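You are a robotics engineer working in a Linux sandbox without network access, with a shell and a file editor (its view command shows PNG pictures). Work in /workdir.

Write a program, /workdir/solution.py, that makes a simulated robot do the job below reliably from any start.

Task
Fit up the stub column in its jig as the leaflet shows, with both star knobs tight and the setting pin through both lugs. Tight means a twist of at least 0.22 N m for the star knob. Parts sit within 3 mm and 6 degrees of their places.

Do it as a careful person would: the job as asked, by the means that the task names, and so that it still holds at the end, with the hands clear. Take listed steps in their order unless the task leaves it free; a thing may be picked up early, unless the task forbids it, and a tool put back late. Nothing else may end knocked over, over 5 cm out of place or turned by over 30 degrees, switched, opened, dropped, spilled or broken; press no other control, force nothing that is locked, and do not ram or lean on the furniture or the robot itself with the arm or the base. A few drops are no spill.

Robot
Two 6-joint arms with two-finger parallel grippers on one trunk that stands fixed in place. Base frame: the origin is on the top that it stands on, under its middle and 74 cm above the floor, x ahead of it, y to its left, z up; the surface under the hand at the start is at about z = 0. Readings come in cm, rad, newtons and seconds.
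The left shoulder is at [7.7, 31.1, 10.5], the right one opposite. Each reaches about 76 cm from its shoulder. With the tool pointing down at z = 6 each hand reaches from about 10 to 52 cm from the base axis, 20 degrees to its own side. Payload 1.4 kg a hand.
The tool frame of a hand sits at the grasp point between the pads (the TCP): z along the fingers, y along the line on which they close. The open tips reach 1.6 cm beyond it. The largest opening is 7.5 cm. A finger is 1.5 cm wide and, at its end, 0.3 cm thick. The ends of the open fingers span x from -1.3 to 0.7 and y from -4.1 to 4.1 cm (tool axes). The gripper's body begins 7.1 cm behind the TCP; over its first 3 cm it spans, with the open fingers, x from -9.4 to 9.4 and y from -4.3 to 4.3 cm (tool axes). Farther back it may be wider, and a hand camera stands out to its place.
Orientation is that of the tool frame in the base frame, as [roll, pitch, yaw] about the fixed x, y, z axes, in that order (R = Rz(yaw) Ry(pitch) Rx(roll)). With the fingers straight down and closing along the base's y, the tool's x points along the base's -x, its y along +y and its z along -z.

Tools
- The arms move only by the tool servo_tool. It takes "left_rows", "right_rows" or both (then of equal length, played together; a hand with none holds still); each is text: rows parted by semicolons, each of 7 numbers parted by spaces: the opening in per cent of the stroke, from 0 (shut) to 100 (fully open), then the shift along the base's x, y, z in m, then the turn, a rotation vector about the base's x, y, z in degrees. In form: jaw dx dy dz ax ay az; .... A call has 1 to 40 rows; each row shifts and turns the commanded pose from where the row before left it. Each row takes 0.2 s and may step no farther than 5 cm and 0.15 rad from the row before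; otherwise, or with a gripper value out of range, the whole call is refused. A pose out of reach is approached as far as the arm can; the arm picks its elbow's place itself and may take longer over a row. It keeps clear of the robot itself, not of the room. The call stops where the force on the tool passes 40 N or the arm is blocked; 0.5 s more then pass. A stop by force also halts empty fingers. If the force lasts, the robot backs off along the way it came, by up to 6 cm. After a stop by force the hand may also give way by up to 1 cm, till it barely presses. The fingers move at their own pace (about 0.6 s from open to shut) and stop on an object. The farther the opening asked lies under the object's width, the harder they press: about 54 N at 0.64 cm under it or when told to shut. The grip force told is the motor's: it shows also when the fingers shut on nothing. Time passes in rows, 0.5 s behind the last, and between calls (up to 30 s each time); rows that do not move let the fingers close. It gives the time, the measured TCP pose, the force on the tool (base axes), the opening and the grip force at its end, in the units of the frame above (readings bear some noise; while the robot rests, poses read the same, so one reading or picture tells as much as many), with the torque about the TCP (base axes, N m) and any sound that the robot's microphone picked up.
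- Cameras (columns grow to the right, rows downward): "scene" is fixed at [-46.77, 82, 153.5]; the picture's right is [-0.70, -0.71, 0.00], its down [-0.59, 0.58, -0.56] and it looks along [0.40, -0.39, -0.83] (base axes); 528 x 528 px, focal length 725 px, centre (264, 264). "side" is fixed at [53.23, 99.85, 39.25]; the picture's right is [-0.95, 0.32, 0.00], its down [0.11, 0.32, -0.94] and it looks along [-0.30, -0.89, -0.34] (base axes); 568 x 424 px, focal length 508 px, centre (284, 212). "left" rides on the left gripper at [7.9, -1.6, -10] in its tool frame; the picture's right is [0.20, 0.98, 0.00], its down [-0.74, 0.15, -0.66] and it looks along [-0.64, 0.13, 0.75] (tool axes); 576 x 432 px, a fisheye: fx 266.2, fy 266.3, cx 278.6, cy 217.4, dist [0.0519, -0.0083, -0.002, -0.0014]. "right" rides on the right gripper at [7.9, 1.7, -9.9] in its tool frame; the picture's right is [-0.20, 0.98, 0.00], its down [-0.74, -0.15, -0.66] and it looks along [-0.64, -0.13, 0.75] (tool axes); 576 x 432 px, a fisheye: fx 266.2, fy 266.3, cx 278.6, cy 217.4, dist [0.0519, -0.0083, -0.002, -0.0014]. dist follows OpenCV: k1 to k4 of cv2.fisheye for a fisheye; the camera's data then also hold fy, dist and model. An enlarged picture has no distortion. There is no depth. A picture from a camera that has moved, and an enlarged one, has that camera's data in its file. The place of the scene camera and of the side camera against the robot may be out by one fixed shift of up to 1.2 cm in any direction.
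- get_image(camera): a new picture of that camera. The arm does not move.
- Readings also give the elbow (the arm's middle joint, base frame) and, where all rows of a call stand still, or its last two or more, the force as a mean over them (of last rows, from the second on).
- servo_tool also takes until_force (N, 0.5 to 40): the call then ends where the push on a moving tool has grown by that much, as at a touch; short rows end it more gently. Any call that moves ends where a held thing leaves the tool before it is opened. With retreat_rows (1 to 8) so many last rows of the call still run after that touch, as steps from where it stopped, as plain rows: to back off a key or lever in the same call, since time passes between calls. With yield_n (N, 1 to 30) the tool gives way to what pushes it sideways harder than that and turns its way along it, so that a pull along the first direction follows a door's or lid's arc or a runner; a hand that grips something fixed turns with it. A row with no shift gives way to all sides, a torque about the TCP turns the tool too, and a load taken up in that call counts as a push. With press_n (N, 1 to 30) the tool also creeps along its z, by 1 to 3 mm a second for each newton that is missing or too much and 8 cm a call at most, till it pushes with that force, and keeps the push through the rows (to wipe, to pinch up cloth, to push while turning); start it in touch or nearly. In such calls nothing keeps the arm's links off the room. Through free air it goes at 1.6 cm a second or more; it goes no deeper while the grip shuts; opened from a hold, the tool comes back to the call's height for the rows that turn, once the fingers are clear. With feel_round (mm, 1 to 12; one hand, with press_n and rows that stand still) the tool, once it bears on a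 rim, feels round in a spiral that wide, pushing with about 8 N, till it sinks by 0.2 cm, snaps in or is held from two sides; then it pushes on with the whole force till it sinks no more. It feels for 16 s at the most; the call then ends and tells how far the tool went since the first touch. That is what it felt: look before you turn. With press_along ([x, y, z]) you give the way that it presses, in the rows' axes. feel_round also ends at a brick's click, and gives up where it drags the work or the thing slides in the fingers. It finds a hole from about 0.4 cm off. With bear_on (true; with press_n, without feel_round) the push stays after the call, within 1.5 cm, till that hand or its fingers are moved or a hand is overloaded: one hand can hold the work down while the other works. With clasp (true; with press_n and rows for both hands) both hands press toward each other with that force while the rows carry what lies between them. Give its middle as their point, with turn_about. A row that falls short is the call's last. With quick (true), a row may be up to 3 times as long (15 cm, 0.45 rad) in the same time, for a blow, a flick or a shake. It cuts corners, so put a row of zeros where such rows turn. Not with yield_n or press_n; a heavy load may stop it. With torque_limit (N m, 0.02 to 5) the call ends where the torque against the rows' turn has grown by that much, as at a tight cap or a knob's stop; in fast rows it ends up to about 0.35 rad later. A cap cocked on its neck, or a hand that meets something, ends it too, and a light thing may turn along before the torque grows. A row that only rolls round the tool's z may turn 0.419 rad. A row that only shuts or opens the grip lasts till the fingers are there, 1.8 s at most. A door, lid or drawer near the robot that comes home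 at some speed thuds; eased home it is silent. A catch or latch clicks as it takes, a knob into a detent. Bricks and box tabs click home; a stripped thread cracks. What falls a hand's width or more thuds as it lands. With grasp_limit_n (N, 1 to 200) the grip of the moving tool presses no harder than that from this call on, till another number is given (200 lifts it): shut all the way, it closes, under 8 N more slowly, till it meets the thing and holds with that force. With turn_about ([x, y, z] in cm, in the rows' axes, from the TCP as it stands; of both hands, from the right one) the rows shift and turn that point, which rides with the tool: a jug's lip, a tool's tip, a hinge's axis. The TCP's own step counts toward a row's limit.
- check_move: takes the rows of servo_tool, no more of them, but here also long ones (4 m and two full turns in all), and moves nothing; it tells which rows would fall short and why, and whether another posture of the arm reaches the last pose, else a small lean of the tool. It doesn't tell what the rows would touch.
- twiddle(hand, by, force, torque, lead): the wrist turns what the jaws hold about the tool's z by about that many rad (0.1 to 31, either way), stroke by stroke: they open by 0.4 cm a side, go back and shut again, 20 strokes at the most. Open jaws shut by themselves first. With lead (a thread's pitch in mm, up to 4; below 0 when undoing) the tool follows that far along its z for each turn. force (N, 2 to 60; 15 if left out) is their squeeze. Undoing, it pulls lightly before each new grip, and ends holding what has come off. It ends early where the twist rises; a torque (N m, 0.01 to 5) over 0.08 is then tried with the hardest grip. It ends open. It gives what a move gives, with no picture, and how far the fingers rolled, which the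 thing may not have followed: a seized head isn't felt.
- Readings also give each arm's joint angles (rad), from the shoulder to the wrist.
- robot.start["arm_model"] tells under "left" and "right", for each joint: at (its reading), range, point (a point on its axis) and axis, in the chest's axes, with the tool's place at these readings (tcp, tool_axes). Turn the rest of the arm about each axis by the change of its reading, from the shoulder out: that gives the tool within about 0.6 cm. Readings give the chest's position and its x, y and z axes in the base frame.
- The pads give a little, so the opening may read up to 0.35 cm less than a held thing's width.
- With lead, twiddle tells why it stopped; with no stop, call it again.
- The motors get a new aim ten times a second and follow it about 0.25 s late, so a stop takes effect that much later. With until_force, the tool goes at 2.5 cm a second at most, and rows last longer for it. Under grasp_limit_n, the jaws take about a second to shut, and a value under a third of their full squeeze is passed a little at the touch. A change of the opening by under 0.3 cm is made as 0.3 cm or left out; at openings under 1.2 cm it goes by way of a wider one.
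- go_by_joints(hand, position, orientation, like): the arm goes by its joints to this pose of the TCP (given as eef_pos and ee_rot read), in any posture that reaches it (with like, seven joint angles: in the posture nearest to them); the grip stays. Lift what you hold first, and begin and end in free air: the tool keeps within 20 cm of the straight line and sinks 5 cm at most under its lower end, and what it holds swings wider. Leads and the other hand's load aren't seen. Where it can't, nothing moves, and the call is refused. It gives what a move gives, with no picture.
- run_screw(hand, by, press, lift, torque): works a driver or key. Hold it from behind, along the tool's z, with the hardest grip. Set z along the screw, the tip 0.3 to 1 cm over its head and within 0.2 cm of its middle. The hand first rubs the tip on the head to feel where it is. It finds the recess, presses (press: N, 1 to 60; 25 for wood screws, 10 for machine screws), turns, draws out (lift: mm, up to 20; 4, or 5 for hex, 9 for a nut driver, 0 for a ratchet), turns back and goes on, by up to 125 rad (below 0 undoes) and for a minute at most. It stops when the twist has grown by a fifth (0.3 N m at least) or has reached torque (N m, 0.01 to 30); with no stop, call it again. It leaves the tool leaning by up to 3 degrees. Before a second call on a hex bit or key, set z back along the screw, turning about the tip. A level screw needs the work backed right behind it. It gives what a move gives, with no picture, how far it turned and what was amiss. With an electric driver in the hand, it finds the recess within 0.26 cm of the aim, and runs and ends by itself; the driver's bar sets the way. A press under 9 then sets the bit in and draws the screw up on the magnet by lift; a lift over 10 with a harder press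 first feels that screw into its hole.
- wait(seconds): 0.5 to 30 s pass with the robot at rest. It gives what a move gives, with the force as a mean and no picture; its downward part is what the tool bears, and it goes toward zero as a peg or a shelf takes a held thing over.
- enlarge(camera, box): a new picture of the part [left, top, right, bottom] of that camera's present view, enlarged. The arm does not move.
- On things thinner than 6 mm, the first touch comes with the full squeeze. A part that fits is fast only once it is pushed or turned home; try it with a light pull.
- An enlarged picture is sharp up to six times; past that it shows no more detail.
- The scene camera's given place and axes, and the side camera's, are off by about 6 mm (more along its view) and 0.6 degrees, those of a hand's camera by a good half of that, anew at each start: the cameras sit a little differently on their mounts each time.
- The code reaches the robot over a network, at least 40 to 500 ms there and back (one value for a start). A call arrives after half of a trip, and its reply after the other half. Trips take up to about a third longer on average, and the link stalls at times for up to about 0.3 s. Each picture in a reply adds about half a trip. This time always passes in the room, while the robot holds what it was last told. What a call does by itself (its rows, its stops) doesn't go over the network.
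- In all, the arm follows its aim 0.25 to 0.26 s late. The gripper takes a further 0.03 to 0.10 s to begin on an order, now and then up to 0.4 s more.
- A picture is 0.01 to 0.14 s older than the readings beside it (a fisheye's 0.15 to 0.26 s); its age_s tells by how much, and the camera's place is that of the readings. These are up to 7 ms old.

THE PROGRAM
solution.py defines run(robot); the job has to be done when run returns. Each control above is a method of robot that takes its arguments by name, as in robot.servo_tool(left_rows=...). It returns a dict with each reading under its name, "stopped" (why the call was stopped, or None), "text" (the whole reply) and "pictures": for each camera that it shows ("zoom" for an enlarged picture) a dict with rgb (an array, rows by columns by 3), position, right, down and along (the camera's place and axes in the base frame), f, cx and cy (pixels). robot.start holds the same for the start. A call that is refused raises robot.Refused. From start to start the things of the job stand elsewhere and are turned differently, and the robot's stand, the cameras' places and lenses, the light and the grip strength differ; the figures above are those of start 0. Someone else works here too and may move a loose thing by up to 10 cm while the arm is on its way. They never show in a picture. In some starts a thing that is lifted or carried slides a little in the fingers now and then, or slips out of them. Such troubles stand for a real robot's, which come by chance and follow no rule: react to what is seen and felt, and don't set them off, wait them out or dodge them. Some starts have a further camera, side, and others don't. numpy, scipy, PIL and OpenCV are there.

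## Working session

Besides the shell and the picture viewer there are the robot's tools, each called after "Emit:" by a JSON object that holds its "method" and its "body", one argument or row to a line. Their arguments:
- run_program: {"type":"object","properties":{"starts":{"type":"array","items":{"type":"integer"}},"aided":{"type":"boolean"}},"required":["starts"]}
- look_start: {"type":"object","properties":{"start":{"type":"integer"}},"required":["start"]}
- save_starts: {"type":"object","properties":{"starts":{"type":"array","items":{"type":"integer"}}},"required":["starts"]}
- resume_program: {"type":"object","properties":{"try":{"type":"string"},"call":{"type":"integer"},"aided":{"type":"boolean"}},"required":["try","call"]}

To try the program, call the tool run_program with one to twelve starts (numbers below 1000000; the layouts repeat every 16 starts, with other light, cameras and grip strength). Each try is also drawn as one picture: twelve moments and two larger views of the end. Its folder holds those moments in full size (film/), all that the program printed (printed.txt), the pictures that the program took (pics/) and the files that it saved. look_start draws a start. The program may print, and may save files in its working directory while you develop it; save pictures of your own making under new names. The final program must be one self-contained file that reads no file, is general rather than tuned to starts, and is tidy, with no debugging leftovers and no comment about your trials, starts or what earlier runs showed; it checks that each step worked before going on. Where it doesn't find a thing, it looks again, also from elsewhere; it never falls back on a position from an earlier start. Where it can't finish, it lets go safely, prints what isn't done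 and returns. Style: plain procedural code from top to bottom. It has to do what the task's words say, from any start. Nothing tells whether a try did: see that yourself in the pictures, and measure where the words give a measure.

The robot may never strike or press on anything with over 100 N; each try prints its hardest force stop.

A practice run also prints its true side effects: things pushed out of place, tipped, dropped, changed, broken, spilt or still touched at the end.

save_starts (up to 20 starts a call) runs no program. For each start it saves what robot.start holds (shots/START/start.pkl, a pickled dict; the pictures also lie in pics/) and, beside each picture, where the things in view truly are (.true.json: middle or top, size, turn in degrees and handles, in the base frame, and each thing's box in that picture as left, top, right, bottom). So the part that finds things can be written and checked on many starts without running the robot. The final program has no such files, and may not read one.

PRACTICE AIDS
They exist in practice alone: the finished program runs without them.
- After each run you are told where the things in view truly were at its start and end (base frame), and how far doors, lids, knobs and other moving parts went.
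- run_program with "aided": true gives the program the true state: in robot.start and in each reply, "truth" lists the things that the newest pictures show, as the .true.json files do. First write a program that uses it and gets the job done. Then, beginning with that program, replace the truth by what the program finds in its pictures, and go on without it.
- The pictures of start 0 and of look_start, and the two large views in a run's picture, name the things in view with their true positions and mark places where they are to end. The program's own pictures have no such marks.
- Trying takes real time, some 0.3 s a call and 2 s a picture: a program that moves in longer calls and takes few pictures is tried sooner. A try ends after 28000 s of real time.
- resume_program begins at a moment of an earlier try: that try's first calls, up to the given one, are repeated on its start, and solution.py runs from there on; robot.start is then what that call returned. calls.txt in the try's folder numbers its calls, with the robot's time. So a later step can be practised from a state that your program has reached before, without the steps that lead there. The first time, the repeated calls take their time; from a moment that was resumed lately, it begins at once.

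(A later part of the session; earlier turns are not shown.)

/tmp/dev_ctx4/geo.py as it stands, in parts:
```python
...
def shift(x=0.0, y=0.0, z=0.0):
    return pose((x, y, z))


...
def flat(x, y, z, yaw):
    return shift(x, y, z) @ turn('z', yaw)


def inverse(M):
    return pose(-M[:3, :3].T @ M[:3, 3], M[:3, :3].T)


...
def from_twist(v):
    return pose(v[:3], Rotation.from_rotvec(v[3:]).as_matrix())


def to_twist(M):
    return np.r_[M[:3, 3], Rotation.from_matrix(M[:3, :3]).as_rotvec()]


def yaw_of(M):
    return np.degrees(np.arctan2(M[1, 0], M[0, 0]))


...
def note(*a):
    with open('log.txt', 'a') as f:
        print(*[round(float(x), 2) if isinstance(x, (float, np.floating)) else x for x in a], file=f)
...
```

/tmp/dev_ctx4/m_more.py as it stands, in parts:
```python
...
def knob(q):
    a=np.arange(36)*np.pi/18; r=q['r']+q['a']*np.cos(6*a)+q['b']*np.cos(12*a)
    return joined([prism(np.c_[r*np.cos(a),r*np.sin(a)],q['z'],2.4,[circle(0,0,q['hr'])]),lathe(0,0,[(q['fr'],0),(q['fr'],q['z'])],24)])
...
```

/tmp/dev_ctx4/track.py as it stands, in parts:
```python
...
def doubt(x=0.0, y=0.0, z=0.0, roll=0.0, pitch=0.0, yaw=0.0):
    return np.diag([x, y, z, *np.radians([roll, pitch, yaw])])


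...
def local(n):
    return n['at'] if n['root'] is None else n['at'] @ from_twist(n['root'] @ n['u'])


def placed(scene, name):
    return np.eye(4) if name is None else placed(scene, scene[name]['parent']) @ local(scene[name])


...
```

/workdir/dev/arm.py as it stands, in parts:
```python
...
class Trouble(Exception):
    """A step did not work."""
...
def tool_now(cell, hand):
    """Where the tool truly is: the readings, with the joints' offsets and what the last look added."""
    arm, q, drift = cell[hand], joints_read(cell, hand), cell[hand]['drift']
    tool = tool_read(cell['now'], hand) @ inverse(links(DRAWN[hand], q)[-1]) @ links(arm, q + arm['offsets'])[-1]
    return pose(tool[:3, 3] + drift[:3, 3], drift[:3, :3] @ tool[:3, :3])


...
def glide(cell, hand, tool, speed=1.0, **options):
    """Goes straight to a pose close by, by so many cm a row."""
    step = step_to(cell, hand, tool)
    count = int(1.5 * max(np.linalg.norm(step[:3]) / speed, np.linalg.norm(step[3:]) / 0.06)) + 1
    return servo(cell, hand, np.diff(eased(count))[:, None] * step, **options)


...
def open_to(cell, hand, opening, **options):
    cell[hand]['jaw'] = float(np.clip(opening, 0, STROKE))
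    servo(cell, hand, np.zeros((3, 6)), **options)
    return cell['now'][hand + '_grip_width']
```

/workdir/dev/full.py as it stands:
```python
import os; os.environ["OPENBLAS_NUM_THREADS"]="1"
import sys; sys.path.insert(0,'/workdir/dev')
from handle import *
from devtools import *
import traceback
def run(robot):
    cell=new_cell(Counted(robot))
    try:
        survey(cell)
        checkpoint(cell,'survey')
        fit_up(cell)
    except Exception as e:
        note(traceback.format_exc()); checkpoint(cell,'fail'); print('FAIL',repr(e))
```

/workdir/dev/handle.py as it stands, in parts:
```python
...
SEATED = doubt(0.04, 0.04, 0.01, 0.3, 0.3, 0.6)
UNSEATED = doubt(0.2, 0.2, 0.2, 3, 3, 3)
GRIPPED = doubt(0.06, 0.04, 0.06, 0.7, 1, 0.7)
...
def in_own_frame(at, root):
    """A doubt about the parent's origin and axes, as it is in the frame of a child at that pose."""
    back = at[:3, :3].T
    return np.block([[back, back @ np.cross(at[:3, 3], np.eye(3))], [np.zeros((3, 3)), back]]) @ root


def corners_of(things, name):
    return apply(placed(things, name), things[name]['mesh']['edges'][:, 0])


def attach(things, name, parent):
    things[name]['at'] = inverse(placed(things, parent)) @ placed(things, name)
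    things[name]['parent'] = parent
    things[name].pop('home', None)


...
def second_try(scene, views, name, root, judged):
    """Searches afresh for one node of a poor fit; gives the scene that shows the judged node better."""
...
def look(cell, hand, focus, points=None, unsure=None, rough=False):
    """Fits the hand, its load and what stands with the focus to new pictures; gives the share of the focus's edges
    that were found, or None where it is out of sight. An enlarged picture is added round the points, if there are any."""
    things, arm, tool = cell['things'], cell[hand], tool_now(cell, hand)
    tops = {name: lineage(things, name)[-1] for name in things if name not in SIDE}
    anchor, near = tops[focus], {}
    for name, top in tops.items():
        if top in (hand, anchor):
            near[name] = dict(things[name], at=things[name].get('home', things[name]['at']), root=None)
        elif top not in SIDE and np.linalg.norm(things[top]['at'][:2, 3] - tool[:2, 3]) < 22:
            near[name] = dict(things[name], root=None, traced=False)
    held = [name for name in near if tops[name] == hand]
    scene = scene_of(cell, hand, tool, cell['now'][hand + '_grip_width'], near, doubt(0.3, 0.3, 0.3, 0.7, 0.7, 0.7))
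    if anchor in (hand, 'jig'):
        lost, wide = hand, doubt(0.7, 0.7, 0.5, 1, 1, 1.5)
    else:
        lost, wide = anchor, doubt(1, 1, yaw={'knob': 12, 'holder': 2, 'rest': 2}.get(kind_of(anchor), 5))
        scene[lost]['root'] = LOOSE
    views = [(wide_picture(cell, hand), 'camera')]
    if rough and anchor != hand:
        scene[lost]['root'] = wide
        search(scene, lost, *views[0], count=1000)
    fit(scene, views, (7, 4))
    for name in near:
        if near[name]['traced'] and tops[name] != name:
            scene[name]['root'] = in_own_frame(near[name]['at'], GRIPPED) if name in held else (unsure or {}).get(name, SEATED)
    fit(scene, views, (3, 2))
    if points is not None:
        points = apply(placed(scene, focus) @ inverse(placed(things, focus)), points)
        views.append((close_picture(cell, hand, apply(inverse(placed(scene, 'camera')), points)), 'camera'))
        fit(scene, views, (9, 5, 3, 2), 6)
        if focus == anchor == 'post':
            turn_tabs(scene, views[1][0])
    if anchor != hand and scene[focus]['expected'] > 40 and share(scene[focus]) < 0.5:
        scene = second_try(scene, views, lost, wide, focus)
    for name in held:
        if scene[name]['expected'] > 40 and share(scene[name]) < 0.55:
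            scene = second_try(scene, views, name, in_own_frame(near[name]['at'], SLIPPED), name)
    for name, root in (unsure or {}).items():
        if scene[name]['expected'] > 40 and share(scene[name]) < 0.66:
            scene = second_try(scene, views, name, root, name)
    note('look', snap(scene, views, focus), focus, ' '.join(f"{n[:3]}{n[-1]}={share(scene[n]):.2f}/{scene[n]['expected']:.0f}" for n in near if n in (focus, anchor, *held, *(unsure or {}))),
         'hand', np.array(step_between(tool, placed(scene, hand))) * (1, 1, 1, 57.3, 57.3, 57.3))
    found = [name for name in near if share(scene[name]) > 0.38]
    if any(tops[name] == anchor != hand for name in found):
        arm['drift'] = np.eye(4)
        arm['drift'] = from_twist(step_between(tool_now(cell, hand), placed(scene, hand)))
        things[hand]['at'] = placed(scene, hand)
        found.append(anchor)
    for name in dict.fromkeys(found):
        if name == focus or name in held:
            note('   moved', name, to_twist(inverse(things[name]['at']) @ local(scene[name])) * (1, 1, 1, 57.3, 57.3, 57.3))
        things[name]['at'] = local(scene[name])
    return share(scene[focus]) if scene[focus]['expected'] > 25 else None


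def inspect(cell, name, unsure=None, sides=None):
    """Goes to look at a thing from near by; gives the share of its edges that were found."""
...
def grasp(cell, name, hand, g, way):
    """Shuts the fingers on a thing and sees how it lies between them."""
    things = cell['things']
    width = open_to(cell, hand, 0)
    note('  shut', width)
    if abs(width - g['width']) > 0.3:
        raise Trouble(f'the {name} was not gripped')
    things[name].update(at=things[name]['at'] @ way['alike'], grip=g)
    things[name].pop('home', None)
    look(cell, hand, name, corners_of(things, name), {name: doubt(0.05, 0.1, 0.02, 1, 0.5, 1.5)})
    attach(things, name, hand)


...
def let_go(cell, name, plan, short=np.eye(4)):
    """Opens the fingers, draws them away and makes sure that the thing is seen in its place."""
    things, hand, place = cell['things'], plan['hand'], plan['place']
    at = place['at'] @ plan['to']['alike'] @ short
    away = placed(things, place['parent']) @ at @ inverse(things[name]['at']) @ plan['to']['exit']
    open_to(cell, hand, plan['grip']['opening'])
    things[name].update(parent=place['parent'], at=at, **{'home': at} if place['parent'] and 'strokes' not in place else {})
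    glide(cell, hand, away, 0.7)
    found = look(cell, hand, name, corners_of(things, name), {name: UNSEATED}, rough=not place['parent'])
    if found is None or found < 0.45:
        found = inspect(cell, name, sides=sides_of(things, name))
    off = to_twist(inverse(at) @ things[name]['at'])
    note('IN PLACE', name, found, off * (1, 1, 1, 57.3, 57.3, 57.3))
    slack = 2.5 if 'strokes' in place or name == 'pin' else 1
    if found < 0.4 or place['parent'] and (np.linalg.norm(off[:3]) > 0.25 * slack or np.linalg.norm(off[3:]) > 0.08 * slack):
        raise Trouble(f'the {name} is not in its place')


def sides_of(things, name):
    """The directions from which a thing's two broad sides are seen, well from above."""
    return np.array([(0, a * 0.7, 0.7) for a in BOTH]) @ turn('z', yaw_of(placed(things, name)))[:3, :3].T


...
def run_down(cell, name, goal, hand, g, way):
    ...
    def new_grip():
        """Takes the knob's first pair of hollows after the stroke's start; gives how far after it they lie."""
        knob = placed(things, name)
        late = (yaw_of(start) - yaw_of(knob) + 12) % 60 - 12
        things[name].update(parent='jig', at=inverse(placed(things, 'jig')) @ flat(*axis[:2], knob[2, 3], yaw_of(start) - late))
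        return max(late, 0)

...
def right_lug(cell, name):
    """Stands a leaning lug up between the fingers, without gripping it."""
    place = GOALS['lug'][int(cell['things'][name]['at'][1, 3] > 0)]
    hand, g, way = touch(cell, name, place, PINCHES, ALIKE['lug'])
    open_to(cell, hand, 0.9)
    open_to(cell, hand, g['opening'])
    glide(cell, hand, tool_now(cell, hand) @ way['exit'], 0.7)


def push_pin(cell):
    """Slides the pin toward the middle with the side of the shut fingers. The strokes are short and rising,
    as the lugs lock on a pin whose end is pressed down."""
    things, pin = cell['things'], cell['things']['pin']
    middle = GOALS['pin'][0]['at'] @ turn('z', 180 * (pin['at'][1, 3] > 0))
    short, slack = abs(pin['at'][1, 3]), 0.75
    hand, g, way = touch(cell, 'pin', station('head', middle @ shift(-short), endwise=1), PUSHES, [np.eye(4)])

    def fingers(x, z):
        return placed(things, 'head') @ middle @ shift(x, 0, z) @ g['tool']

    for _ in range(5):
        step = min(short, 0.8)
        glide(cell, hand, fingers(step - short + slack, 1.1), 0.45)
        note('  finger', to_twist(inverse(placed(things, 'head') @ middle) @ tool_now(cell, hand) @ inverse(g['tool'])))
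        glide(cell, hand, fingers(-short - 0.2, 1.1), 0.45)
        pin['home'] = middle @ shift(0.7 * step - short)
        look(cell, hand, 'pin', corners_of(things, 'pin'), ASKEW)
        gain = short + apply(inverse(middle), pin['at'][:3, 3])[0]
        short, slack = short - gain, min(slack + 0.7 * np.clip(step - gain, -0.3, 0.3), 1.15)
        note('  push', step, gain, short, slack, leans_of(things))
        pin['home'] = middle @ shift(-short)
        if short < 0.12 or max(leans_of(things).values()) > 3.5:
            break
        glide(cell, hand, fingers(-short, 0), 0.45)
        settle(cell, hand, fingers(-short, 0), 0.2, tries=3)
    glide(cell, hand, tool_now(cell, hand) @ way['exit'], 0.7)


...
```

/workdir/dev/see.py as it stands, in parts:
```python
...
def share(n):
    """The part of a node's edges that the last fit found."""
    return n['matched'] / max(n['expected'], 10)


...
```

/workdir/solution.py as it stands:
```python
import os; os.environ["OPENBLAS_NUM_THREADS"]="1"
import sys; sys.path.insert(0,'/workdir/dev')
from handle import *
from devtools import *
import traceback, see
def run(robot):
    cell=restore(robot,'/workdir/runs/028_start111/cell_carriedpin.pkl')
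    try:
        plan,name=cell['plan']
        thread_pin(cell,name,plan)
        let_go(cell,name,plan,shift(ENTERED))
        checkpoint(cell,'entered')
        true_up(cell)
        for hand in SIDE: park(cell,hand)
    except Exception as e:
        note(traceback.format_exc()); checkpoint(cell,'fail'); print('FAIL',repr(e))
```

Emit:
{"method": "resume_program", "body": {
  "try": "028_start111",
  "call": 1023
}}

```text
start 111: the program ran to its end; ended at 2088 s after 125 calls; force stops 0; side effects: none; picture: runs/031_start111/film.png
truly, at the start (base frame, cm): sole plate middle [26.5, 39.7, 2.3], turned -90.0 degrees; slotted head plate middle [39.5, 39.6, 2.3], turned -90.0 degrees; square post middle [56.7, 53.1, 5.3], turned -98.0 degrees; stiffener gusset middle [38.3, -7.2, 4.7], turned 150.0 degrees; stiffener gusset middle [35.8, -11.6, 4.7], turned 150.0 degrees; stiffener gusset middle [33.3, -15.9, 4.7], turned 150.0 degrees; stiffener gusset middle [30.8, -20.2, 4.7], turned 150.0 degrees; fork lug middle [45.6, -11.5, 3.9], turned 150.0 degrees; fork lug middle [43.1, -15.8, 3.9], turned 150.0 degrees; setting pin middle [39.1, -22.7, 3.4], turned -120.0 degrees; clamp strap middle [11.1, 48.0, 0.5], turned -112.0 degrees; clamp strap middle [33.1, 64.7, 0.5], turned -115.0 degrees; star knob middle [45.3, 11.6, 1.2], turned 75.0 degrees; star knob middle [19.4, -14.6, 1.2], turned 102.0 degrees; plate rest middle [31.8, 39.7, 1.0], turned -90.0 degrees; gusset holder middle [38.1, -15.8, 1.6], turned -120.0 degrees
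truly, at the end (base frame, cm): sole plate middle [32.0, 15.0, 2.3], turned -90.0 degrees; slotted head plate middle [32.1, 15.1, 12.3], turned 90.0 degrees; square post middle [32.0, 15.0, 7.3], turned -90.0 degrees; stiffener gusset middle [32.0, 19.5, 5.3], turned 91.0 degrees; stiffener gusset middle [36.5, 15.0, 5.3], turned 0.0 degrees; stiffener gusset middle [27.5, 15.0, 5.3], turned -179.0 degrees; stiffener gusset middle [32.0, 10.5, 5.3], turned -90.0 degrees; fork lug middle [30.5, 15.1, 14.5], turned -90.0 degrees; fork lug middle [33.6, 15.1, 14.5], turned -90.0 degrees; setting pin middle [32.2, 15.1, 15.1], turned -91.0 degrees; clamp strap middle [36.5, 24.0, 3.1], turned 90.0 degrees; clamp strap middle [27.4, 5.9, 3.1], turned 90.0 degrees; star knob middle [27.5, 6.0, 4.8], turned -55.0 degrees; star knob middle [36.5, 24.0, 4.8], turned 100.0 degrees; plate rest middle [31.8, 39.7, 1.0], turned -90.0 degrees; gusset holder middle [38.1, -15.9, 1.6], turned -120.0 degrees
```

```bash
cd /workdir; grep -v "^   moved\|  miss" runs/031_start111/log.txt | sed 's/np.float64//g; s/\([0-9]\.[0-9][0-9]\)[0-9]*/\1/g' | cut -c1-150 | grep -v "^look.*head jig"
```

```text
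  lined 0.05 0.7 [-7.63  0.08 -0.01 -0.1  -0.69 -0.04]
  pin -7.1 [-7.29 -0.01 -0.01  0.15 -0.71 -0.49] [-1.61  0.06 -0.01]
  pin -6.52 [-6.77  0.06 -0.08  0.49  0.41 -0.17] [-1.61  0.05 -0.  ]
  pin -5.94 [-5.87  0.    0.15 -0.3  -0.34 -0.47] [-1.59  0.05  0.  ]
  pin -5.37 [-5.37 -0.1   0.1   0.11 -0.15  0.02] [-1.59  0.02  0.  ]
  pin -4.79 [-4.72 -0.04  0.11 -0.19  0.35  0.  ] [-1.6   0.07 -0.01]
  pin -4.21 [-4.27  0.    0.15 -0.47  0.34 -0.1 ] [-1.59  0.07 -0.  ]
  pin -3.63 [-3.7  -0.02  0.1  -0.03 -0.82  0.19] [-1.6   0.04  0.  ]
  pin -3.06 [-2.99  0.03  0.1  -0.22 -0.81  0.11] [-1.57  0.06  0.01]
  pin -2.48 [-2.42 -0.    0.13 -0.31 -0.74  0.29] [-1.57  0.06 -0.  ]
  pin -1.9 [-1.84 -0.04  0.21 -0.11 -0.96  0.07] [-1.58  0.03 -0.  ]
look 12 pin jigg=0.65/130 pinn=0.68/133 hand [ 0.04  0.09 -0.03  0.19 -0.02  0.41]
IN PLACE pin 0.68 [ 0.16 -0.01  0.12  2.   -3.48  0.01]
== checkpoint entered call 1062 time 1939.5
look 13 jig jigg=0.74/149 hand [-0.25 -0.15  0.01  0.68 -0.67 -0.12]
AGAIN lug 1 lug 1 0.64 0.64
AGAIN lug 2 lug 2 0.23 0.73
look 14 pin jigg=0.84/221 lug1=0.64/233 lug2=0.73/196 pinn=0.67/177 hand [ 0.07  0.01 -0.04 -0.03  0.16 -0.06]
TRUE 0.67 {'lug 1': (0.05), 'lug 2': (10.03)} [-0.03 -1.72  3.17]
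TOUCH lug 2 right 52 1.73
AGAIN right lug 2 0.12 0.11
AGAIN lug 2 lug 2 0.12 0.69
look 15 lug 2 jigg=0.75/121 lug1=0.72/216 lug2=0.69/267 pinn=0.78/108 hand [-0.42 -0.11 -0.12 -0.48 -0.52 -0.03]
AGAIN right lug 2 0.12 0.13
AGAIN lug 1 lug 1 0.62 0.62
AGAIN lug 2 lug 2 0.12 0.72
look 16 lug 2 jigg=0.70/90 lug1=0.63/169 lug2=0.72/307 pinn=0.78/124 hand [-0.21 -0.01 -0.05 -0.08  0.22  0.06]
AGAIN right lug 2 0.14 0.13
AGAIN lug 1 lug 1 0.65 0.66
AGAIN lug 2 lug 2 0.14 0.7
look 17 lug 2 jigg=0.71/86 lug1=0.66/169 lug2=0.70/309 pinn=0.85/132 hand [ 0.04  0.02 -0.03 -0.11  0.08  0.21]
AGAIN right lug 2 0.17 0.17
AGAIN lug 2 lug 2 0.17 0.73
look 18 lug 2 jigg=0.77/78 lug1=0.70/133 lug2=0.73/308 pinn=0.85/144 hand [ 0.03 -0.08 -0.03  0.27  0.04  0.11]
AGAIN right lug 2 0.17 0.18
AGAIN lug 2 lug 2 0.17 0.73
look 19 lug 2 jigg=0.81/69 lug1=0.73/142 lug2=0.73/332 pinn=0.84/148 hand [ 0.16 -0.08  0.04  0.02 -0.05 -0.1 ]
AGAIN right lug 2 0.18 0.18
AGAIN pin pin 0.64 0.73
AGAIN lug 2 lug 2 0.18 0.75
look 20 lug 2 jigg=0.80/74 lug1=0.74/130 lug2=0.75/314 pinn=0.80/145 hand [-0.07  0.01 -0.03  0.09 -0.06 -0.01]
look 21 jig jigg=0.73/160 hand [-0.38  0.1   0.34 -0.09 -0.55  0.19]
AGAIN pin pin 0.57 0.57
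look 22 pin jigg=0.77/240 lug1=0.68/179 lug2=0.71/169 pinn=0.57/134 hand [ 0.1   0.05  0.04 -0.04  0.12  0.06]
TRUE 0.57 {'lug 1': (0.18), 'lug 2': (0.15)} [ 0.   -2.23  3.16]
TOUCH pin right 42 1.15
look 23 pin jigg=0.85/145 lug1=0.76/236 lug2=0.76/206 pinn=0.80/135 hand [-0.34 -0.12 -0.25 -1.03 -0.38 -0.  ]
AGAIN pin pin 0.59 0.81
look 24 pin jigg=0.82/97 lug1=0.72/243 lug2=0.67/182 pinn=0.81/140 hand [-0.18 -0.15 -0.06  0.45  0.03  0.22]
look 25 pin jigg=0.80/101 lug1=0.77/225 lug2=0.73/198 pinn=0.77/137 hand [ 0.19 -0.13  0.04  0.06  0.03 -0.05]
look 26 pin jigg=0.83/97 lug1=0.78/224 lug2=0.73/174 pinn=0.74/138 hand [-0.06  0.03 -0.07 -0.09 -0.06  0.05]
  finger [-0.89  0.04  0.99  0.   -0.   -0.  ]
look 27 pin jigg=0.83/98 lug1=0.75/251 lug2=0.67/202 pinn=0.76/143 hand [ 0.05 -0.01  0.    0.09 -0.01 -0.01]
  push 0.8 0.63 1.6 0.87 {'lug 1': (0.15), 'lug 2': (0.03)}
  finger [-0.04 -0.07  1.32  0.02 -0.   -0.  ]
look 28 pin jigg=0.83/97 lug1=0.73/255 lug2=0.70/218 pinn=0.74/133 hand [-0.01  0.02  0.02  0.02 -0.01 -0.1 ]
  push 0.8 0.6 1.0 1.01 {'lug 1': (0.18), 'lug 2': (0.04)}
  finger [ 0.57 -0.02  1.36  0.01  0.   -0.  ]
look 29 pin jigg=0.82/100 lug1=0.70/257 lug2=0.70/245 pinn=0.73/138 hand [ 0.    0.01 -0.    0.04 -0.01  0.03]
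  push 0.8 0.65 0.35 1.12 {'lug 1': (0.02), 'lug 2': (0.10)}
  finger [ 1.03 -0.11  1.03  0.    0.   -0.01]
look 30 pin jigg=0.84/101 lug1=0.68/262 lug2=0.72/251 pinn=0.73/143 hand [ 0.03  0.02 -0.03 -0.06  0.01 -0.02]
  push 0.35 0.44 -0.09 1.05 {'lug 1': (0.02), 'lug 2': (0.00)}
look 31 jig jigg=0.68/236 hand [-0.22  0.11 -0.16 -0.25 -0.18 -0.02]
look 32 pin jigg=0.70/313 lug1=0.79/264 lug2=0.69/241 pinn=0.74/201 hand [-0.05  0.07  0.02 -0.27 -0.16  0.02]
TRUE 0.74 {'lug 1': (0.13), 'lug 2': (0.02)} [-0.02  0.1   3.16]
```

```bash
cd /workdir && sed -n 740,790p runs/028_start111/log.txt | grep "moved pin\|shut\|carried" | head -16; echo; grep "moved pin" runs/031_start111/log.txt | head -13; dev/S 028_start111:197 028_start111:199 031:4
```

```text
   moved pin [ 0.01  0.05  0.01  0.02 -0.68  0.9 ]
   moved pin [-0.02  0.01  0.    0.03 -0.02  0.05]
   moved pin [-0.   -0.02  0.01  0.06 -0.02  0.04]
   moved pin [-0.01 -0.    0.    0.04  0.   -0.04]
  shut 1.13
   moved pin [-0.02 -0.06  0.01  0.44 -0.1   1.31]
   moved pin [ 0.01 -0.01  0.    0.17 -0.01 -0.21]
   moved pin [ 0.01 -0.02 -0.01 -0.02  0.31 -0.21]
== checkpoint carried pin call 1023 time 1902.6
   moved pin [-0.02 -0.03  0.04  0.06 -0.64 -0.61]
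   moved pin [-0.03 -0.03  0.02  0.08 -0.16 -0.3 ]
   moved pin [-0.02 -0.02  0.01  0.05 -0.07 -0.22]
   moved pin [-0.02 -0.    0.02 -0.01 -0.16 -0.07]
   moved pin [-0.03  0.03  0.04  0.05 -0.52  0.42]
   moved pin [-0.03  0.02  0.01  0.02 -0.12  0.18]
   moved pin [ 0.01 -0.05  0.07  0.04 -1.66 -0.64]

   moved pin [-0.02 -0.02  0.03  0.11 -0.5  -0.35]
   moved pin [-0.03 -0.02  0.02  0.12 -0.25 -0.32]
   moved pin [-0.02 -0.02  0.01  0.11 -0.06 -0.2 ]
   moved pin [-0.03 -0.02  0.02  0.03 -0.17 -0.28]
   moved pin [-0.02 -0.    0.   -0.02 -0.03  0.04]
   moved pin [-0.02  0.    0.01 -0.08 -0.05  0.02]
   moved pin [-0.01 -0.01 -0.   -0.05  0.05 -0.09]
   moved pin [-0.02  0.03  0.04  0.06 -0.48  0.4 ]
   moved pin [-0.02  0.01  0.01  0.06 -0.08  0.11]
   moved pin [-0.02 -0.    0.    0.04 -0.    0.02]
   moved pin [-0.02  0.01  0.02  0.06 -0.23  0.03]
   moved pin [ 0.16 -0.01  0.12  2.   -3.48  0.01]
   moved pin [ 0.18  0.03 -0.02 -0.   -0.56 -0.41]
```

View /tmp/a.png

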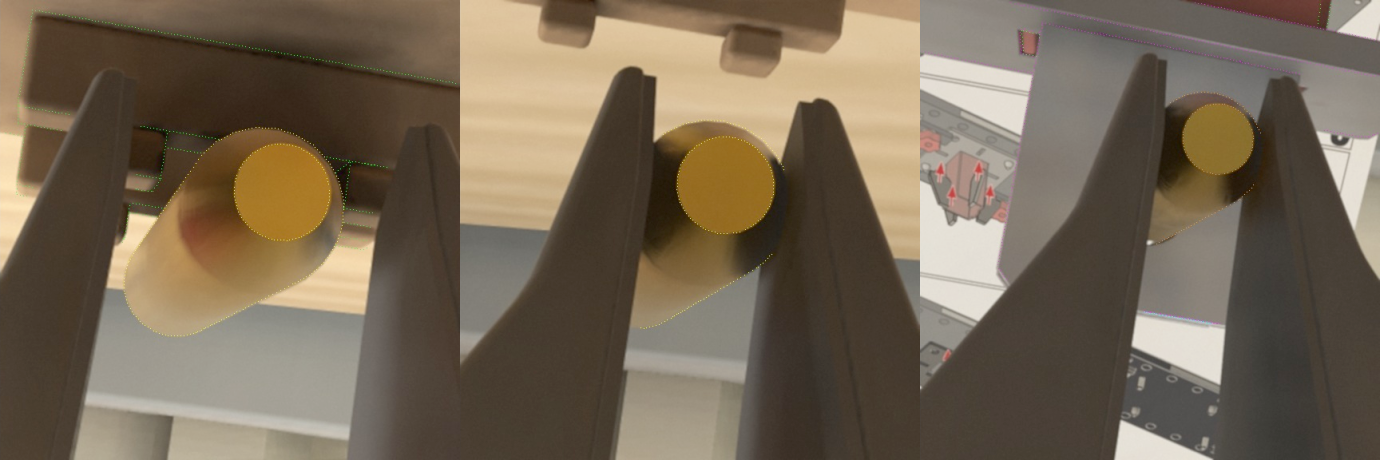

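```bash
cd /workdir && python3 - <<'E'
s=open('dev/handle.py').read()
s=s.replace('''def attach(things, name, parent):
    things[name]['at'] = inverse(placed(things, parent)) @ placed(things, name)
    things[name]['parent'] = parent
    things[name].pop('home', None)
''','''def put(things, name, parent, at, homed=True):
    """Notes where a thing is. A home is a pose that it keeps to, so that the errors of many looks do not add up."""
    things[name].update(parent=parent, at=at, home=at if homed else None)


def attach(things, name, parent):
    put(things, name, parent, inverse(placed(things, parent)) @ placed(things, name), False)


def home_of(n):
    return n['at'] if n.get('home') is None else n['home']


def loosen(n, root):
    """Frees a node about its home, beginning from where it stands."""
    n.update(at=home_of(n), root=root, u=np.linalg.lstsq(root, to_twist(inverse(home_of(n)) @ n['at']), rcond=None)[0])
''')
s=s.replace('''    anchor, near = tops[focus], {}
    for name, top in tops.items():
        if top in (hand, anchor):
            near[name] = dict(things[name], at=things[name].get('home', things[name]['at']), root=None)
''','''    anchor, near, unsure = tops[focus], {}, unsure or {}
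    for name, top in tops.items():
        if top in (hand, anchor):
            near[name] = dict(things[name], at=things[name]['at'] if top == hand or name in unsure else home_of(things[name]), root=None)
''')
s=s.replace("""            scene[name]['root'] = in_own_frame(near[name]['at'], GRIPPED) if name in held else (unsure or {}).get(name, SEATED)
""","""            loosen(scene[name], in_own_frame(near[name]['at'], GRIPPED) if name in held else unsure.get(name, SEATED))
""")
s=s.replace("for name, root in (unsure or {}).items():","for name, root in unsure.items():").replace("*(unsure or {})","*unsure")
s=s.replace('''        things[name]['at'] = local(scene[name])
    return share''','''        things[name]['at'] = local(scene[name])
        if name in held and np.linalg.norm(np.linalg.solve(GRIPPED, to_twist(things[name]['at'] @ inverse(home_of(things[name]))))) > 4:
            note('SLID', name, to_twist(things[name]['at'] @ inverse(home_of(things[name]))) * (1, 1, 1, 57.3, 57.3, 57.3))
            things[name]['home'] = things[name]['at']
    return share''')
s=s.replace('''    things[name].update(at=things[name]['at'] @ way['alike'], grip=g)
    things[name].pop('home', None)
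    look(cell, hand, name, corners_of(things, name), {name: doubt(0.05, 0.1, 0.02, 1, 0.5, 1.5)})
    attach(things, name, hand)
''','''    things[name].update(at=things[name]['at'] @ way['alike'], home=None, grip=g)
    look(cell, hand, name, corners_of(things, name), {name: doubt(0.05, 0.1, 0.02, 1, 0.5, 1.5)})
    off = to_twist(inverse(things[hand]['at']) @ placed(things, name) @ g['tool'])
    note('  gripped', off * (1, 1, 1, 57.3, 57.3, 57.3))
    put(things, name, hand, from_twist(off * (1, 0, 1, 0, 1, 0)) @ inverse(g['tool']))
''')
a=s.index("    things[name].update(parent=place['parent'], at=at, **"); b=s.index("def sides_of(")
s=s[:a]+'''    put(things, name, place['parent'], at, place['parent'] and 'strokes' not in place)
    glide(cell, hand, away, 0.7)
    slack = np.inf if not place['parent'] else 2.5 if 'strokes' in place or name == 'pin' else 1
    found = look(cell, hand, name, corners_of(things, name), {name: UNSEATED}, rough=not place['parent'])
    for again in (True, False):
        off = to_twist(inverse(at) @ things[name]['at'])
        note('IN PLACE', name, found, off * (1, 1, 1, 57.3, 57.3, 57.3))
        if (found or 0) > 0.45 and np.linalg.norm(off / (0.35, 0.35, 0.25, 0.07, 0.07, 0.07)) < slack:
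            return
        if again:
            found = inspect(cell, name, sides=sides_of(things, name))
    raise Trouble(f'the {name} is not in its place')


'''+s[b:]
s=s.replace("things[name].update(parent='jig', at=inverse(placed(things, 'jig')) @ flat(*axis[:2], knob[2, 3], yaw_of(start) - late))","put(things, name, 'jig', inverse(placed(things, 'jig')) @ flat(*axis[:2], knob[2, 3], yaw_of(start) - late), False)")
s=s.replace("        pin['home'] = middle @ shift(0.7 * step - short)\n","        put(things, 'pin', 'head', middle @ shift(0.8 * step - short))\n")
s=s.replace("        pin['home'] = middle @ shift(-short)\n","        put(things, 'pin', 'head', middle @ shift(-short))\n")
s=s.replace("short, slack = abs(pin['at'][1, 3]), 0.75","short, slack = abs(pin['at'][1, 3]), 0.9")
s=s.replace('''    open_to(cell, hand, g['opening'])
    glide(cell, hand, tool_now(cell, hand) @ way['exit'], 0.7)


def push_pin''','''    open_to(cell, hand, g['opening'])
    put(cell['things'], name, 'head', place['at'])
    glide(cell, hand, tool_now(cell, hand) @ way['exit'], 0.7)


def push_pin''')
s=s.replace('''    if anchor != hand and scene[focus]['expected'] > 40 and share(scene[focus]) < 0.5:
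        scene = second_try(scene, views, lost, wide, focus)
''','''    judged = focus if focus not in unsure or focus == anchor else near[focus]['parent']
    if anchor != hand and scene[judged]['expected'] > 40 and share(scene[judged]) < 0.5:
        scene = second_try(scene, views, lost, wide, judged)
''')
open('dev/handle.py','w').write(s)
E
grep -n "home" dev/handle.py | cut -c1-140; cp dev/full.py solution.py; cd dev && python3 -c "import handle"
```

```text
22:def put(things, name, parent, at, homed=True):
23:    """Notes where a thing is. A home is a pose that it keeps to, so that the errors of many looks do not add up."""
24:    things[name].update(parent=parent, at=at, home=at if homed else None)
31:def home_of(n):
32:    return n['at'] if n.get('home') is None else n['home']
36:    """Frees a node about its home, beginning from where it stands."""
37:    n.update(at=home_of(n), root=root, u=np.linalg.lstsq(root, to_twist(inverse(home_of(n)) @ n['at']), rcond=None)[0])
75:            near[name] = dict(things[name], at=things[name]['at'] if top == hand or name in unsure else home_of(things[name]), root=None)
121:        if name in held and np.linalg.norm(np.linalg.solve(GRIPPED, to_twist(things[name]['at'] @ inverse(home_of(things[name]))))) > 4:
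122:            note('SLID', name, to_twist(things[name]['at'] @ inverse(home_of(things[name]))) * (1, 1, 1, 57.3, 57.3, 57.3))
123:            things[name]['home'] = things[name]['at']
206:    things[name].update(at=things[name]['at'] @ way['alike'], home=None, grip=g)
```

Emit:
{"method": "run_program", "body": {
  "starts": [115,116,118,119,123,124]
}}

```text
start 115: the program ran to its end; ended at 1195 s after 527 calls; force stops 0; side effects: none; picture: runs/032_start115/film.png
truly, at the start (base frame, cm): sole plate middle [34.5, 53.1, 2.3], turned -90.0 degrees; slotted head plate middle [47.5, 53.1, 2.3], turned -90.0 degrees; square post middle [46.9, 72.7, 5.3], turned -36.0 degrees; stiffener gusset middle [15.4, -0.5, 4.7], turned -159.0 degrees; stiffener gusset middle [17.2, -5.2, 4.7], turned -159.0 degrees; stiffener gusset middle [19.0, -9.8, 4.7], turned -159.0 degrees; stiffener gusset middle [20.8, -14.5, 4.7], turned -159.0 degrees; fork lug middle [23.2, 2.6, 3.9], turned -159.0 degrees; fork lug middle [25.0, -2.1, 3.9], turned -159.0 degrees; setting pin middle [27.9, -9.6, 3.4], turned -69.0 degrees; clamp strap middle [48.6, 36.0, 0.5], turned 29.0 degrees; clamp strap middle [21.4, 64.4, 0.5], turned 6.0 degrees; star knob middle [37.5, 7.1, 1.2], turned 161.0 degrees; star knob middle [50.0, 4.8, 1.2], turned 136.0 degrees; stub column leaflet middle [66.1, 28.7, 13.3], turned -91.0 degrees; plate rest middle [39.7, 53.1, 1.0], turned -90.0 degrees
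truly, at the end (base frame, cm): sole plate middle [32.0, 25.0, 2.3], turned 180.0 degrees; slotted head plate middle [47.5, 53.1, 2.3], turned -90.0 degrees; square post middle [32.1, 24.9, 7.3], turned -90.0 degrees; stiffener gusset middle [15.4, -0.5, 4.7], turned -159.0 degrees; stiffener gusset middle [17.2, -5.2, 4.7], turned -159.0 degrees; stiffener gusset middle [19.0, -9.8, 4.7], turned -159.0 degrees; stiffener gusset middle [20.8, -14.5, 4.7], turned -159.0 degrees; fork lug middle [23.2, 2.6, 3.9], turned -159.0 degrees; fork lug middle [25.0, -2.1, 3.9], turned -159.0 degrees; setting pin middle [27.9, -9.6, 3.4], turned -69.0 degrees; clamp strap middle [27.5, 16.0, 3.1], turned -90.0 degrees; clamp strap middle [36.5, 33.9, 3.1], turned 90.0 degrees; star knob middle [36.5, 34.0, 4.8], turned -80.0 degrees; star knob middle [27.5, 16.0, 4.8], turned 158.0 degrees; plate rest middle [39.7, 53.1, 1.0], turned -90.0 degrees; stub column leaflet middle [66.1, 28.7, 13.3], turned -91.0 degrees
FAIL Trouble('no hand can bring the gusset 1 to its place')

start 116: the program ran to its end; ended at 1869 s after 1057 calls; force stops 0; side effects: none; picture: runs/032_start116/film.png
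truly, at the start (base frame, cm): sole plate middle [24.7, 29.1, 2.3], turned -85.0 degrees; slotted head plate middle [37.6, 30.1, 2.3], turned -85.0 degrees; square post middle [29.1, 43.9, 5.3], turned -44.0 degrees; stiffener gusset middle [29.5, -18.4, 4.7], turned -172.0 degrees; stiffener gusset middle [30.3, -23.3, 4.7], turned -172.0 degrees; stiffener gusset middle [31.0, -28.2, 4.7], turned -172.0 degrees; stiffener gusset middle [31.7, -33.2, 4.7], turned -172.0 degrees; fork lug middle [37.9, -17.1, 3.9], turned -172.0 degrees; fork lug middle [38.6, -22.1, 3.9], turned -172.0 degrees; setting pin middle [39.8, -30.0, 3.4], turned -82.0 degrees; clamp strap middle [50.4, 47.0, 0.5], turned -68.0 degrees; clamp strap middle [12.1, 48.4, 0.5], turned -131.0 degrees; star knob middle [40.8, 3.8, 1.2], turned -150.0 degrees; star knob middle [20.8, -23.2, 1.2], turned 69.0 degrees; gusset holder middle [34.8, -25.2, 1.6], turned -82.0 degrees; plate rest middle [29.9, 29.5, 1.0], turned -85.0 degrees
truly, at the end (base frame, cm): sole plate middle [27.0, 5.0, 2.3], turned 180.0 degrees; slotted head plate middle [27.1, 5.1, 12.3], turned 0.0 degrees; square post middle [27.0, 5.1, 7.3], turned 180.0 degrees; stiffener gusset middle [27.0, 0.6, 5.3], turned -90.0 degrees; stiffener gusset middle [22.5, 5.1, 5.3], turned 179.0 degrees; stiffener gusset middle [31.5, 5.1, 5.3], turned 0.0 degrees; stiffener gusset middle [27.0, 9.5, 5.3], turned 91.0 degrees; fork lug middle [27.1, 3.6, 14.5], turned 180.0 degrees; fork lug middle [27.1, 6.8, 14.5], turned -180.0 degrees; setting pin middle [27.1, 5.0, 15.1], turned -1.0 degrees; clamp strap middle [31.5, 14.0, 3.1], turned -90.0 degrees; clamp strap middle [22.4, -4.0, 3.1], turned 90.0 degrees; star knob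 middle [22.5, -4.0, 4.8], turned -82.0 degrees; star knob middle [31.5, 14.0, 4.8], turned 100.0 degrees; plate rest middle [29.9, 29.5, 1.0], turned -85.0 degrees; gusset holder middle [34.8, -25.2, 1.6], turned -82.0 degrees

start 118: the program ran to its end; ended at 2587 s after 1278 calls; force stops 0; side effects: none; picture: runs/032_start118/film.png
truly, at the start (base frame, cm): sole plate middle [33.7, 30.1, 2.3], turned -88.0 degrees; slotted head plate middle [46.7, 30.4, 2.3], turned -88.0 degrees; square post middle [44.0, 47.7, 5.3], turned -53.0 degrees; stiffener gusset middle [16.3, -20.2, 4.7], turned -158.0 degrees; stiffener gusset middle [18.3, -24.8, 4.7], turned -158.0 degrees; stiffener gusset middle [20.2, -29.4, 4.7], turned -158.0 degrees; stiffener gusset middle [22.1, -34.0, 4.7], turned -158.0 degrees; fork lug middle [24.2, -16.9, 3.9], turned -158.0 degrees; fork lug middle [26.1, -21.6, 3.9], turned -158.0 degrees; setting pin middle [29.1, -29.0, 3.4], turned -68.0 degrees; clamp strap middle [12.6, 15.3, 0.5], turned -102.0 degrees; clamp strap middle [35.6, 56.0, 0.5], turned 86.0 degrees; star knob middle [45.7, -15.2, 1.2], turned -12.0 degrees; star knob middle [47.2, 3.5, 1.2], turned 120.0 degrees; plate rest middle [38.9, 30.2, 1.0], turned -88.0 degrees; gusset holder middle [23.1, -25.5, 1.6], turned -68.0 degrees
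truly, at the end (base frame, cm): sole plate middle [32.0, 5.0, 2.3], turned -180.0 degrees; slotted head plate middle [32.1, 5.1, 12.3], turned 0.0 degrees; square post middle [32.0, 5.0, 7.3], turned -180.0 degrees; stiffener gusset middle [32.0, 0.5, 5.3], turned -90.0 degrees; stiffener gusset middle [27.5, 5.0, 5.3], turned -180.0 degrees; stiffener gusset middle [32.0, 9.4, 5.3], turned 90.0 degrees; stiffener gusset middle [36.4, 5.0, 5.3], turned 0.0 degrees; fork lug middle [32.1, 6.7, 14.5], turned -180.0 degrees; fork lug middle [32.1, 3.5, 14.5], turned -180.0 degrees; setting pin middle [32.1, 5.1, 15.1], turned 1.0 degrees; clamp strap middle [36.5, 13.9, 3.1], turned -90.0 degrees; clamp strap middle [27.5, -3.9, 3.1], turned -89.0 degrees; star knob middle [27.5, -4.0, 4.8], turned -100.0 degrees; star knob middle [36.5, 14.0, 4.8], turned 157.0 degrees; gusset holder middle [23.1, -25.5, 1.6], turned -68.0 degrees; plate rest middle [38.9, 30.2, 1.0], turned -88.0 degrees

start 119: the program ran to its end; ended at 2856 s after 1588 calls; force stops 0; side effects: none; picture: runs/032_start119/film.png
truly, at the start (base frame, cm): sole plate middle [33.1, 31.1, 2.3], turned -70.0 degrees; slotted head plate middle [45.3, 35.5, 2.3], turned -70.0 degrees; square post middle [51.0, 49.8, 5.3], turned -132.0 degrees; stiffener gusset middle [19.3, -18.9, 4.7], turned -165.0 degrees; stiffener gusset middle [20.6, -23.7, 4.7], turned -165.0 degrees; stiffener gusset middle [21.9, -28.5, 4.7], turned -165.0 degrees; stiffener gusset middle [23.2, -33.4, 4.7], turned -165.0 degrees; fork lug middle [27.5, -16.7, 3.9], turned -165.0 degrees; fork lug middle [28.8, -21.5, 3.9], turned -165.0 degrees; setting pin middle [30.9, -29.2, 3.4],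 turned -75.0 degrees; clamp strap middle [21.2, 50.4, 0.5], turned -145.0 degrees; clamp strap middle [14.4, 35.0, 0.5], turned -77.0 degrees; star knob middle [43.8, 8.0, 1.2], turned 17.0 degrees; star knob middle [15.2, -5.4, 1.2], turned -131.0 degrees; plate rest middle [38.0, 32.9, 1.0], turned -70.0 degrees; gusset holder middle [25.3, -25.0, 1.6], turned -75.0 degrees
truly, at the end (base frame, cm): sole plate middle [32.0, 5.0, 2.3], turned -90.0 degrees; slotted head plate middle [32.0, 5.0, 12.3], turned -90.0 degrees; square post middle [32.0, 5.0, 7.3], turned 90.0 degrees; stiffener gusset middle [36.4, 5.0, 5.3], turned 0.0 degrees; stiffener gusset middle [32.0, 0.6, 5.3], turned -90.0 degrees; stiffener gusset middle [27.5, 5.0, 5.3], turned 180.0 degrees; stiffener gusset middle [32.0, 9.5, 5.3], turned 90.0 degrees; fork lug middle [33.6, 5.0, 14.5], turned -90.0 degrees; fork lug middle [30.4, 5.0, 14.5], turned -90.0 degrees; setting pin middle [32.1, 5.0, 15.1], turned -91.0 degrees; clamp strap middle [27.5, -3.9, 3.1], turned 90.0 degrees; clamp strap middle [36.6, 14.0, 3.1], turned -90.0 degrees; star knob middle [27.5, -4.0, 4.8], turned -19.0 degrees; star knob middle [36.5, 14.0, 4.8], turned -91.0 degrees; plate rest middle [38.0, 32.9, 1.0], turned -70.0 degrees; gusset holder middle [25.3, -25.0, 1.6], turned -75.0 degrees

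start 123: the program ran to its end; ended at 1206 s after 628 calls; force stops 1, the hardest at 40 N; side effects: none; picture: runs/032_start123/film.png
truly, at the start (base frame, cm): sole plate middle [30.9, 50.3, 2.3], turned -88.0 degrees; slotted head plate middle [43.9, 50.7, 2.3], turned -88.0 degrees; square post middle [57.5, 59.2, 5.3], turned 50.0 degrees; stiffener gusset middle [13.8, -2.1, 4.7], turned -144.0 degrees; stiffener gusset middle [16.8, -6.1, 4.7], turned -144.0 degrees; stiffener gusset middle [19.7, -10.2, 4.7], turned -144.0 degrees; stiffener gusset middle [22.7, -14.2, 4.7], turned -144.0 degrees; fork lug middle [20.7, 2.9, 3.9], turned -144.0 degrees; fork lug middle [23.6, -1.2, 3.9], turned -144.0 degrees; setting pin middle [28.3, -7.6, 3.4], turned -54.0 degrees; clamp strap middle [9.3, 58.4, 0.5], turned 9.0 degrees; clamp strap middle [12.2, 49.7, 0.5], turned 79.0 degrees; star knob middle [48.3, 19.5, 1.2], turned -158.0 degrees; star knob middle [40.1, -9.2, 1.2], turned 56.0 degrees; plate rest middle [36.1, 50.4, 1.0], turned -88.0 degrees; stub column leaflet middle [63.7, 21.8, 13.3], turned -88.0 degrees
truly, at the end (base frame, cm): sole plate middle [32.0, 25.0, 2.3], turned 180.0 degrees; slotted head plate middle [43.9, 50.7, 2.3], turned -88.0 degrees; square post middle [32.0, 25.0, 7.3], turned -90.0 degrees; stiffener gusset middle [13.8, -2.1, 4.7], turned -144.0 degrees; stiffener gusset middle [16.8, -6.1, 4.7], turned -144.0 degrees; stiffener gusset middle [19.7, -10.2, 4.7], turned -144.0 degrees; stiffener gusset middle [22.7, -14.2, 4.7], turned -144.0 degrees; fork lug middle [20.7, 2.9, 3.9], turned -144.0 degrees; fork lug middle [23.6, -1.2, 3.9], turned -144.0 degrees; setting pin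 middle [28.3, -7.6, 3.4], turned -54.0 degrees; clamp strap middle [27.5, 16.0, 3.1], turned -90.0 degrees; clamp strap middle [36.5, 34.0, 3.1], turned 90.0 degrees; star knob middle [36.5, 34.0, 4.8], turned -137.0 degrees; star knob middle [27.5, 16.0, 4.8], turned -20.0 degrees; plate rest middle [36.1, 50.5, 1.0], turned -88.0 degrees; stub column leaflet middle [63.7, 21.8, 13.3], turned -88.0 degrees
FAIL Trouble('no hand can bring the gusset 1 to its place')

start 124: the program ran to its end; ended at 2224 s after 1355 calls; force stops 1, the hardest at 40 N; side effects: none; picture: runs/032_start124/film.png
truly, at the start (base frame, cm): sole plate middle [31.5, 20.2, 2.3], turned -85.0 degrees; slotted head plate middle [44.5, 21.5, 2.3], turned -85.0 degrees; square post middle [38.4, 43.7, 5.3], turned -4.0 degrees; stiffener gusset middle [24.9, -23.9, 4.7], turned -180.0 degrees; stiffener gusset middle [24.9, -28.9, 4.7], turned -180.0 degrees; stiffener gusset middle [24.9, -33.9, 4.7], turned -180.0 degrees; stiffener gusset middle [25.0, -38.9, 4.7], turned -180.0 degrees; fork lug middle [33.4, -23.9, 3.9], turned -180.0 degrees; fork lug middle [33.4, -28.9, 3.9], turned -180.0 degrees; setting pin middle [33.4, -36.9, 3.4], turned -90.0 degrees; clamp strap middle [15.5, 18.7, 0.5], turned 129.0 degrees; clamp strap middle [23.0, 45.9, 0.5], turned 76.0 degrees; star knob middle [14.9, -3.4, 1.2], turned -141.0 degrees; star knob middle [42.0, -52.0, 1.2], turned 39.0 degrees; plate rest middle [36.7, 20.7, 1.0], turned -85.0 degrees; gusset holder middle [29.1, -31.4, 1.6], turned -90.0 degrees
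truly, at the end (base frame, cm): sole plate middle [32.0, -5.0, 2.3], turned -90.0 degrees; slotted head plate middle [32.0, -5.0, 12.3], turned -90.0 degrees; square post middle [32.0, -5.0, 7.3], turned -90.0 degrees; stiffener gusset middle [32.0, -0.5, 5.3], turned 90.0 degrees; stiffener gusset middle [36.5, -5.0, 5.3], turned 0.0 degrees; stiffener gusset middle [27.5, -5.0, 5.3], turned -179.0 degrees; stiffener gusset middle [32.0, -9.5, 5.3], turned -90.0 degrees; fork lug middle [30.4, -5.0, 14.5], turned -90.0 degrees; fork lug middle [33.6, -4.9, 14.5], turned -90.0 degrees; setting pin middle [32.0, -5.0, 15.1], turned -90.0 degrees; clamp strap middle [36.4, 3.9, 3.1], turned 90.0 degrees; clamp strap middle [27.5, -13.9, 3.1], turned -90.0 degrees; star knob middle [36.5, 4.0, 4.8], turned -23.0 degrees; star knob middle [27.5, -14.0, 4.8], turned 93.0 degrees; gusset holder middle [29.1, -31.4, 1.6], turned -90.0 degrees; plate rest middle [36.7, 20.7, 1.0], turned -85.0 degrees
```

```bash
cd /workdir; for d in runs/032_*; do echo "== $d"; grep -n "TROUBLE\|TRUE\|SLID\|Error" $d/log.txt | sed 's/np.float64//g; s/\([0-9]\.[0-9][0-9]\)[0-9]*/\1/g' | cut -c1-130 | head -14; done
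```

```text
== runs/032_start115
81:TROUBLE the left arm was stopped on its way stopped in row 7 (left hand): the held thing left the tool; the commanded pose is n
== runs/032_start116
802:TRUE 0.77 {'lug 1': (0.08), 'lug 2': (9.62)} [ 0.03 -1.98  3.15]
819:TRUE 0.79 {'lug 1': (0.24), 'lug 2': (0.20)} [ 0.04 -1.95  3.13]
847:TRUE 0.84 {'lug 1': (0.16), 'lug 2': (0.03)} [ 0.02 -0.1   3.14]
== runs/032_start118
129:TROUBLE the right hand does not get to the strap 1 None 
440:TROUBLE the gusset 1 is not where it was None 
919:TRUE 0.79 {'lug 1': (0.21), 'lug 2': (10.07)} [-0.01  1.85  3.14]
938:TRUE 0.84 {'lug 1': (0.27), 'lug 2': (0.26)} [0.02 1.88 3.13]
967:TRUE 0.77 {'lug 1': (0.20), 'lug 2': (0.21)} [0.01 0.1  3.16]
== runs/032_start119
250:TROUBLE the strap 1 did not go into its place None 
376:TROUBLE the strap 1 did not go into its place None 
522:TROUBLE the strap 1 did not go into its place None 
1296:TRUE 0.76 {'lug 1': (0.47), 'lug 2': (0.12)} [0.02 1.9  3.21]
1327:TRUE 0.77 {'lug 1': (0.00), 'lug 2': (0.00)} [0.07 0.07 3.18]
== runs/032_start123
152:TROUBLE the knob 2 is not where it was None 
265:TROUBLE the knob 1 is not where it was None 
394:TROUBLE the left arm was stopped on its way stopped in row 14 (left hand): the arm was blocked; the commanded pose is now the 
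== runs/032_start124
350:SLID post [ 0.43  0.    0.38 -0.3   1.4  -0.29]
636:SLID gusset 3 [ 0.4  -0.    0.54  0.36  1.48 -0.17]
885:SLID lug 2 [ 0.17  0.    0.17  0.04 -0.86 -0.28]
1026:TRUE 0.77 {'lug 1': (0.09), 'lug 2': (0.07)} [ 0.02 -1.87  3.15]
1054:TRUE 0.79 {'lug 1': (0.15), 'lug 2': (0.23)} [-0.02 -0.01  3.16]
```

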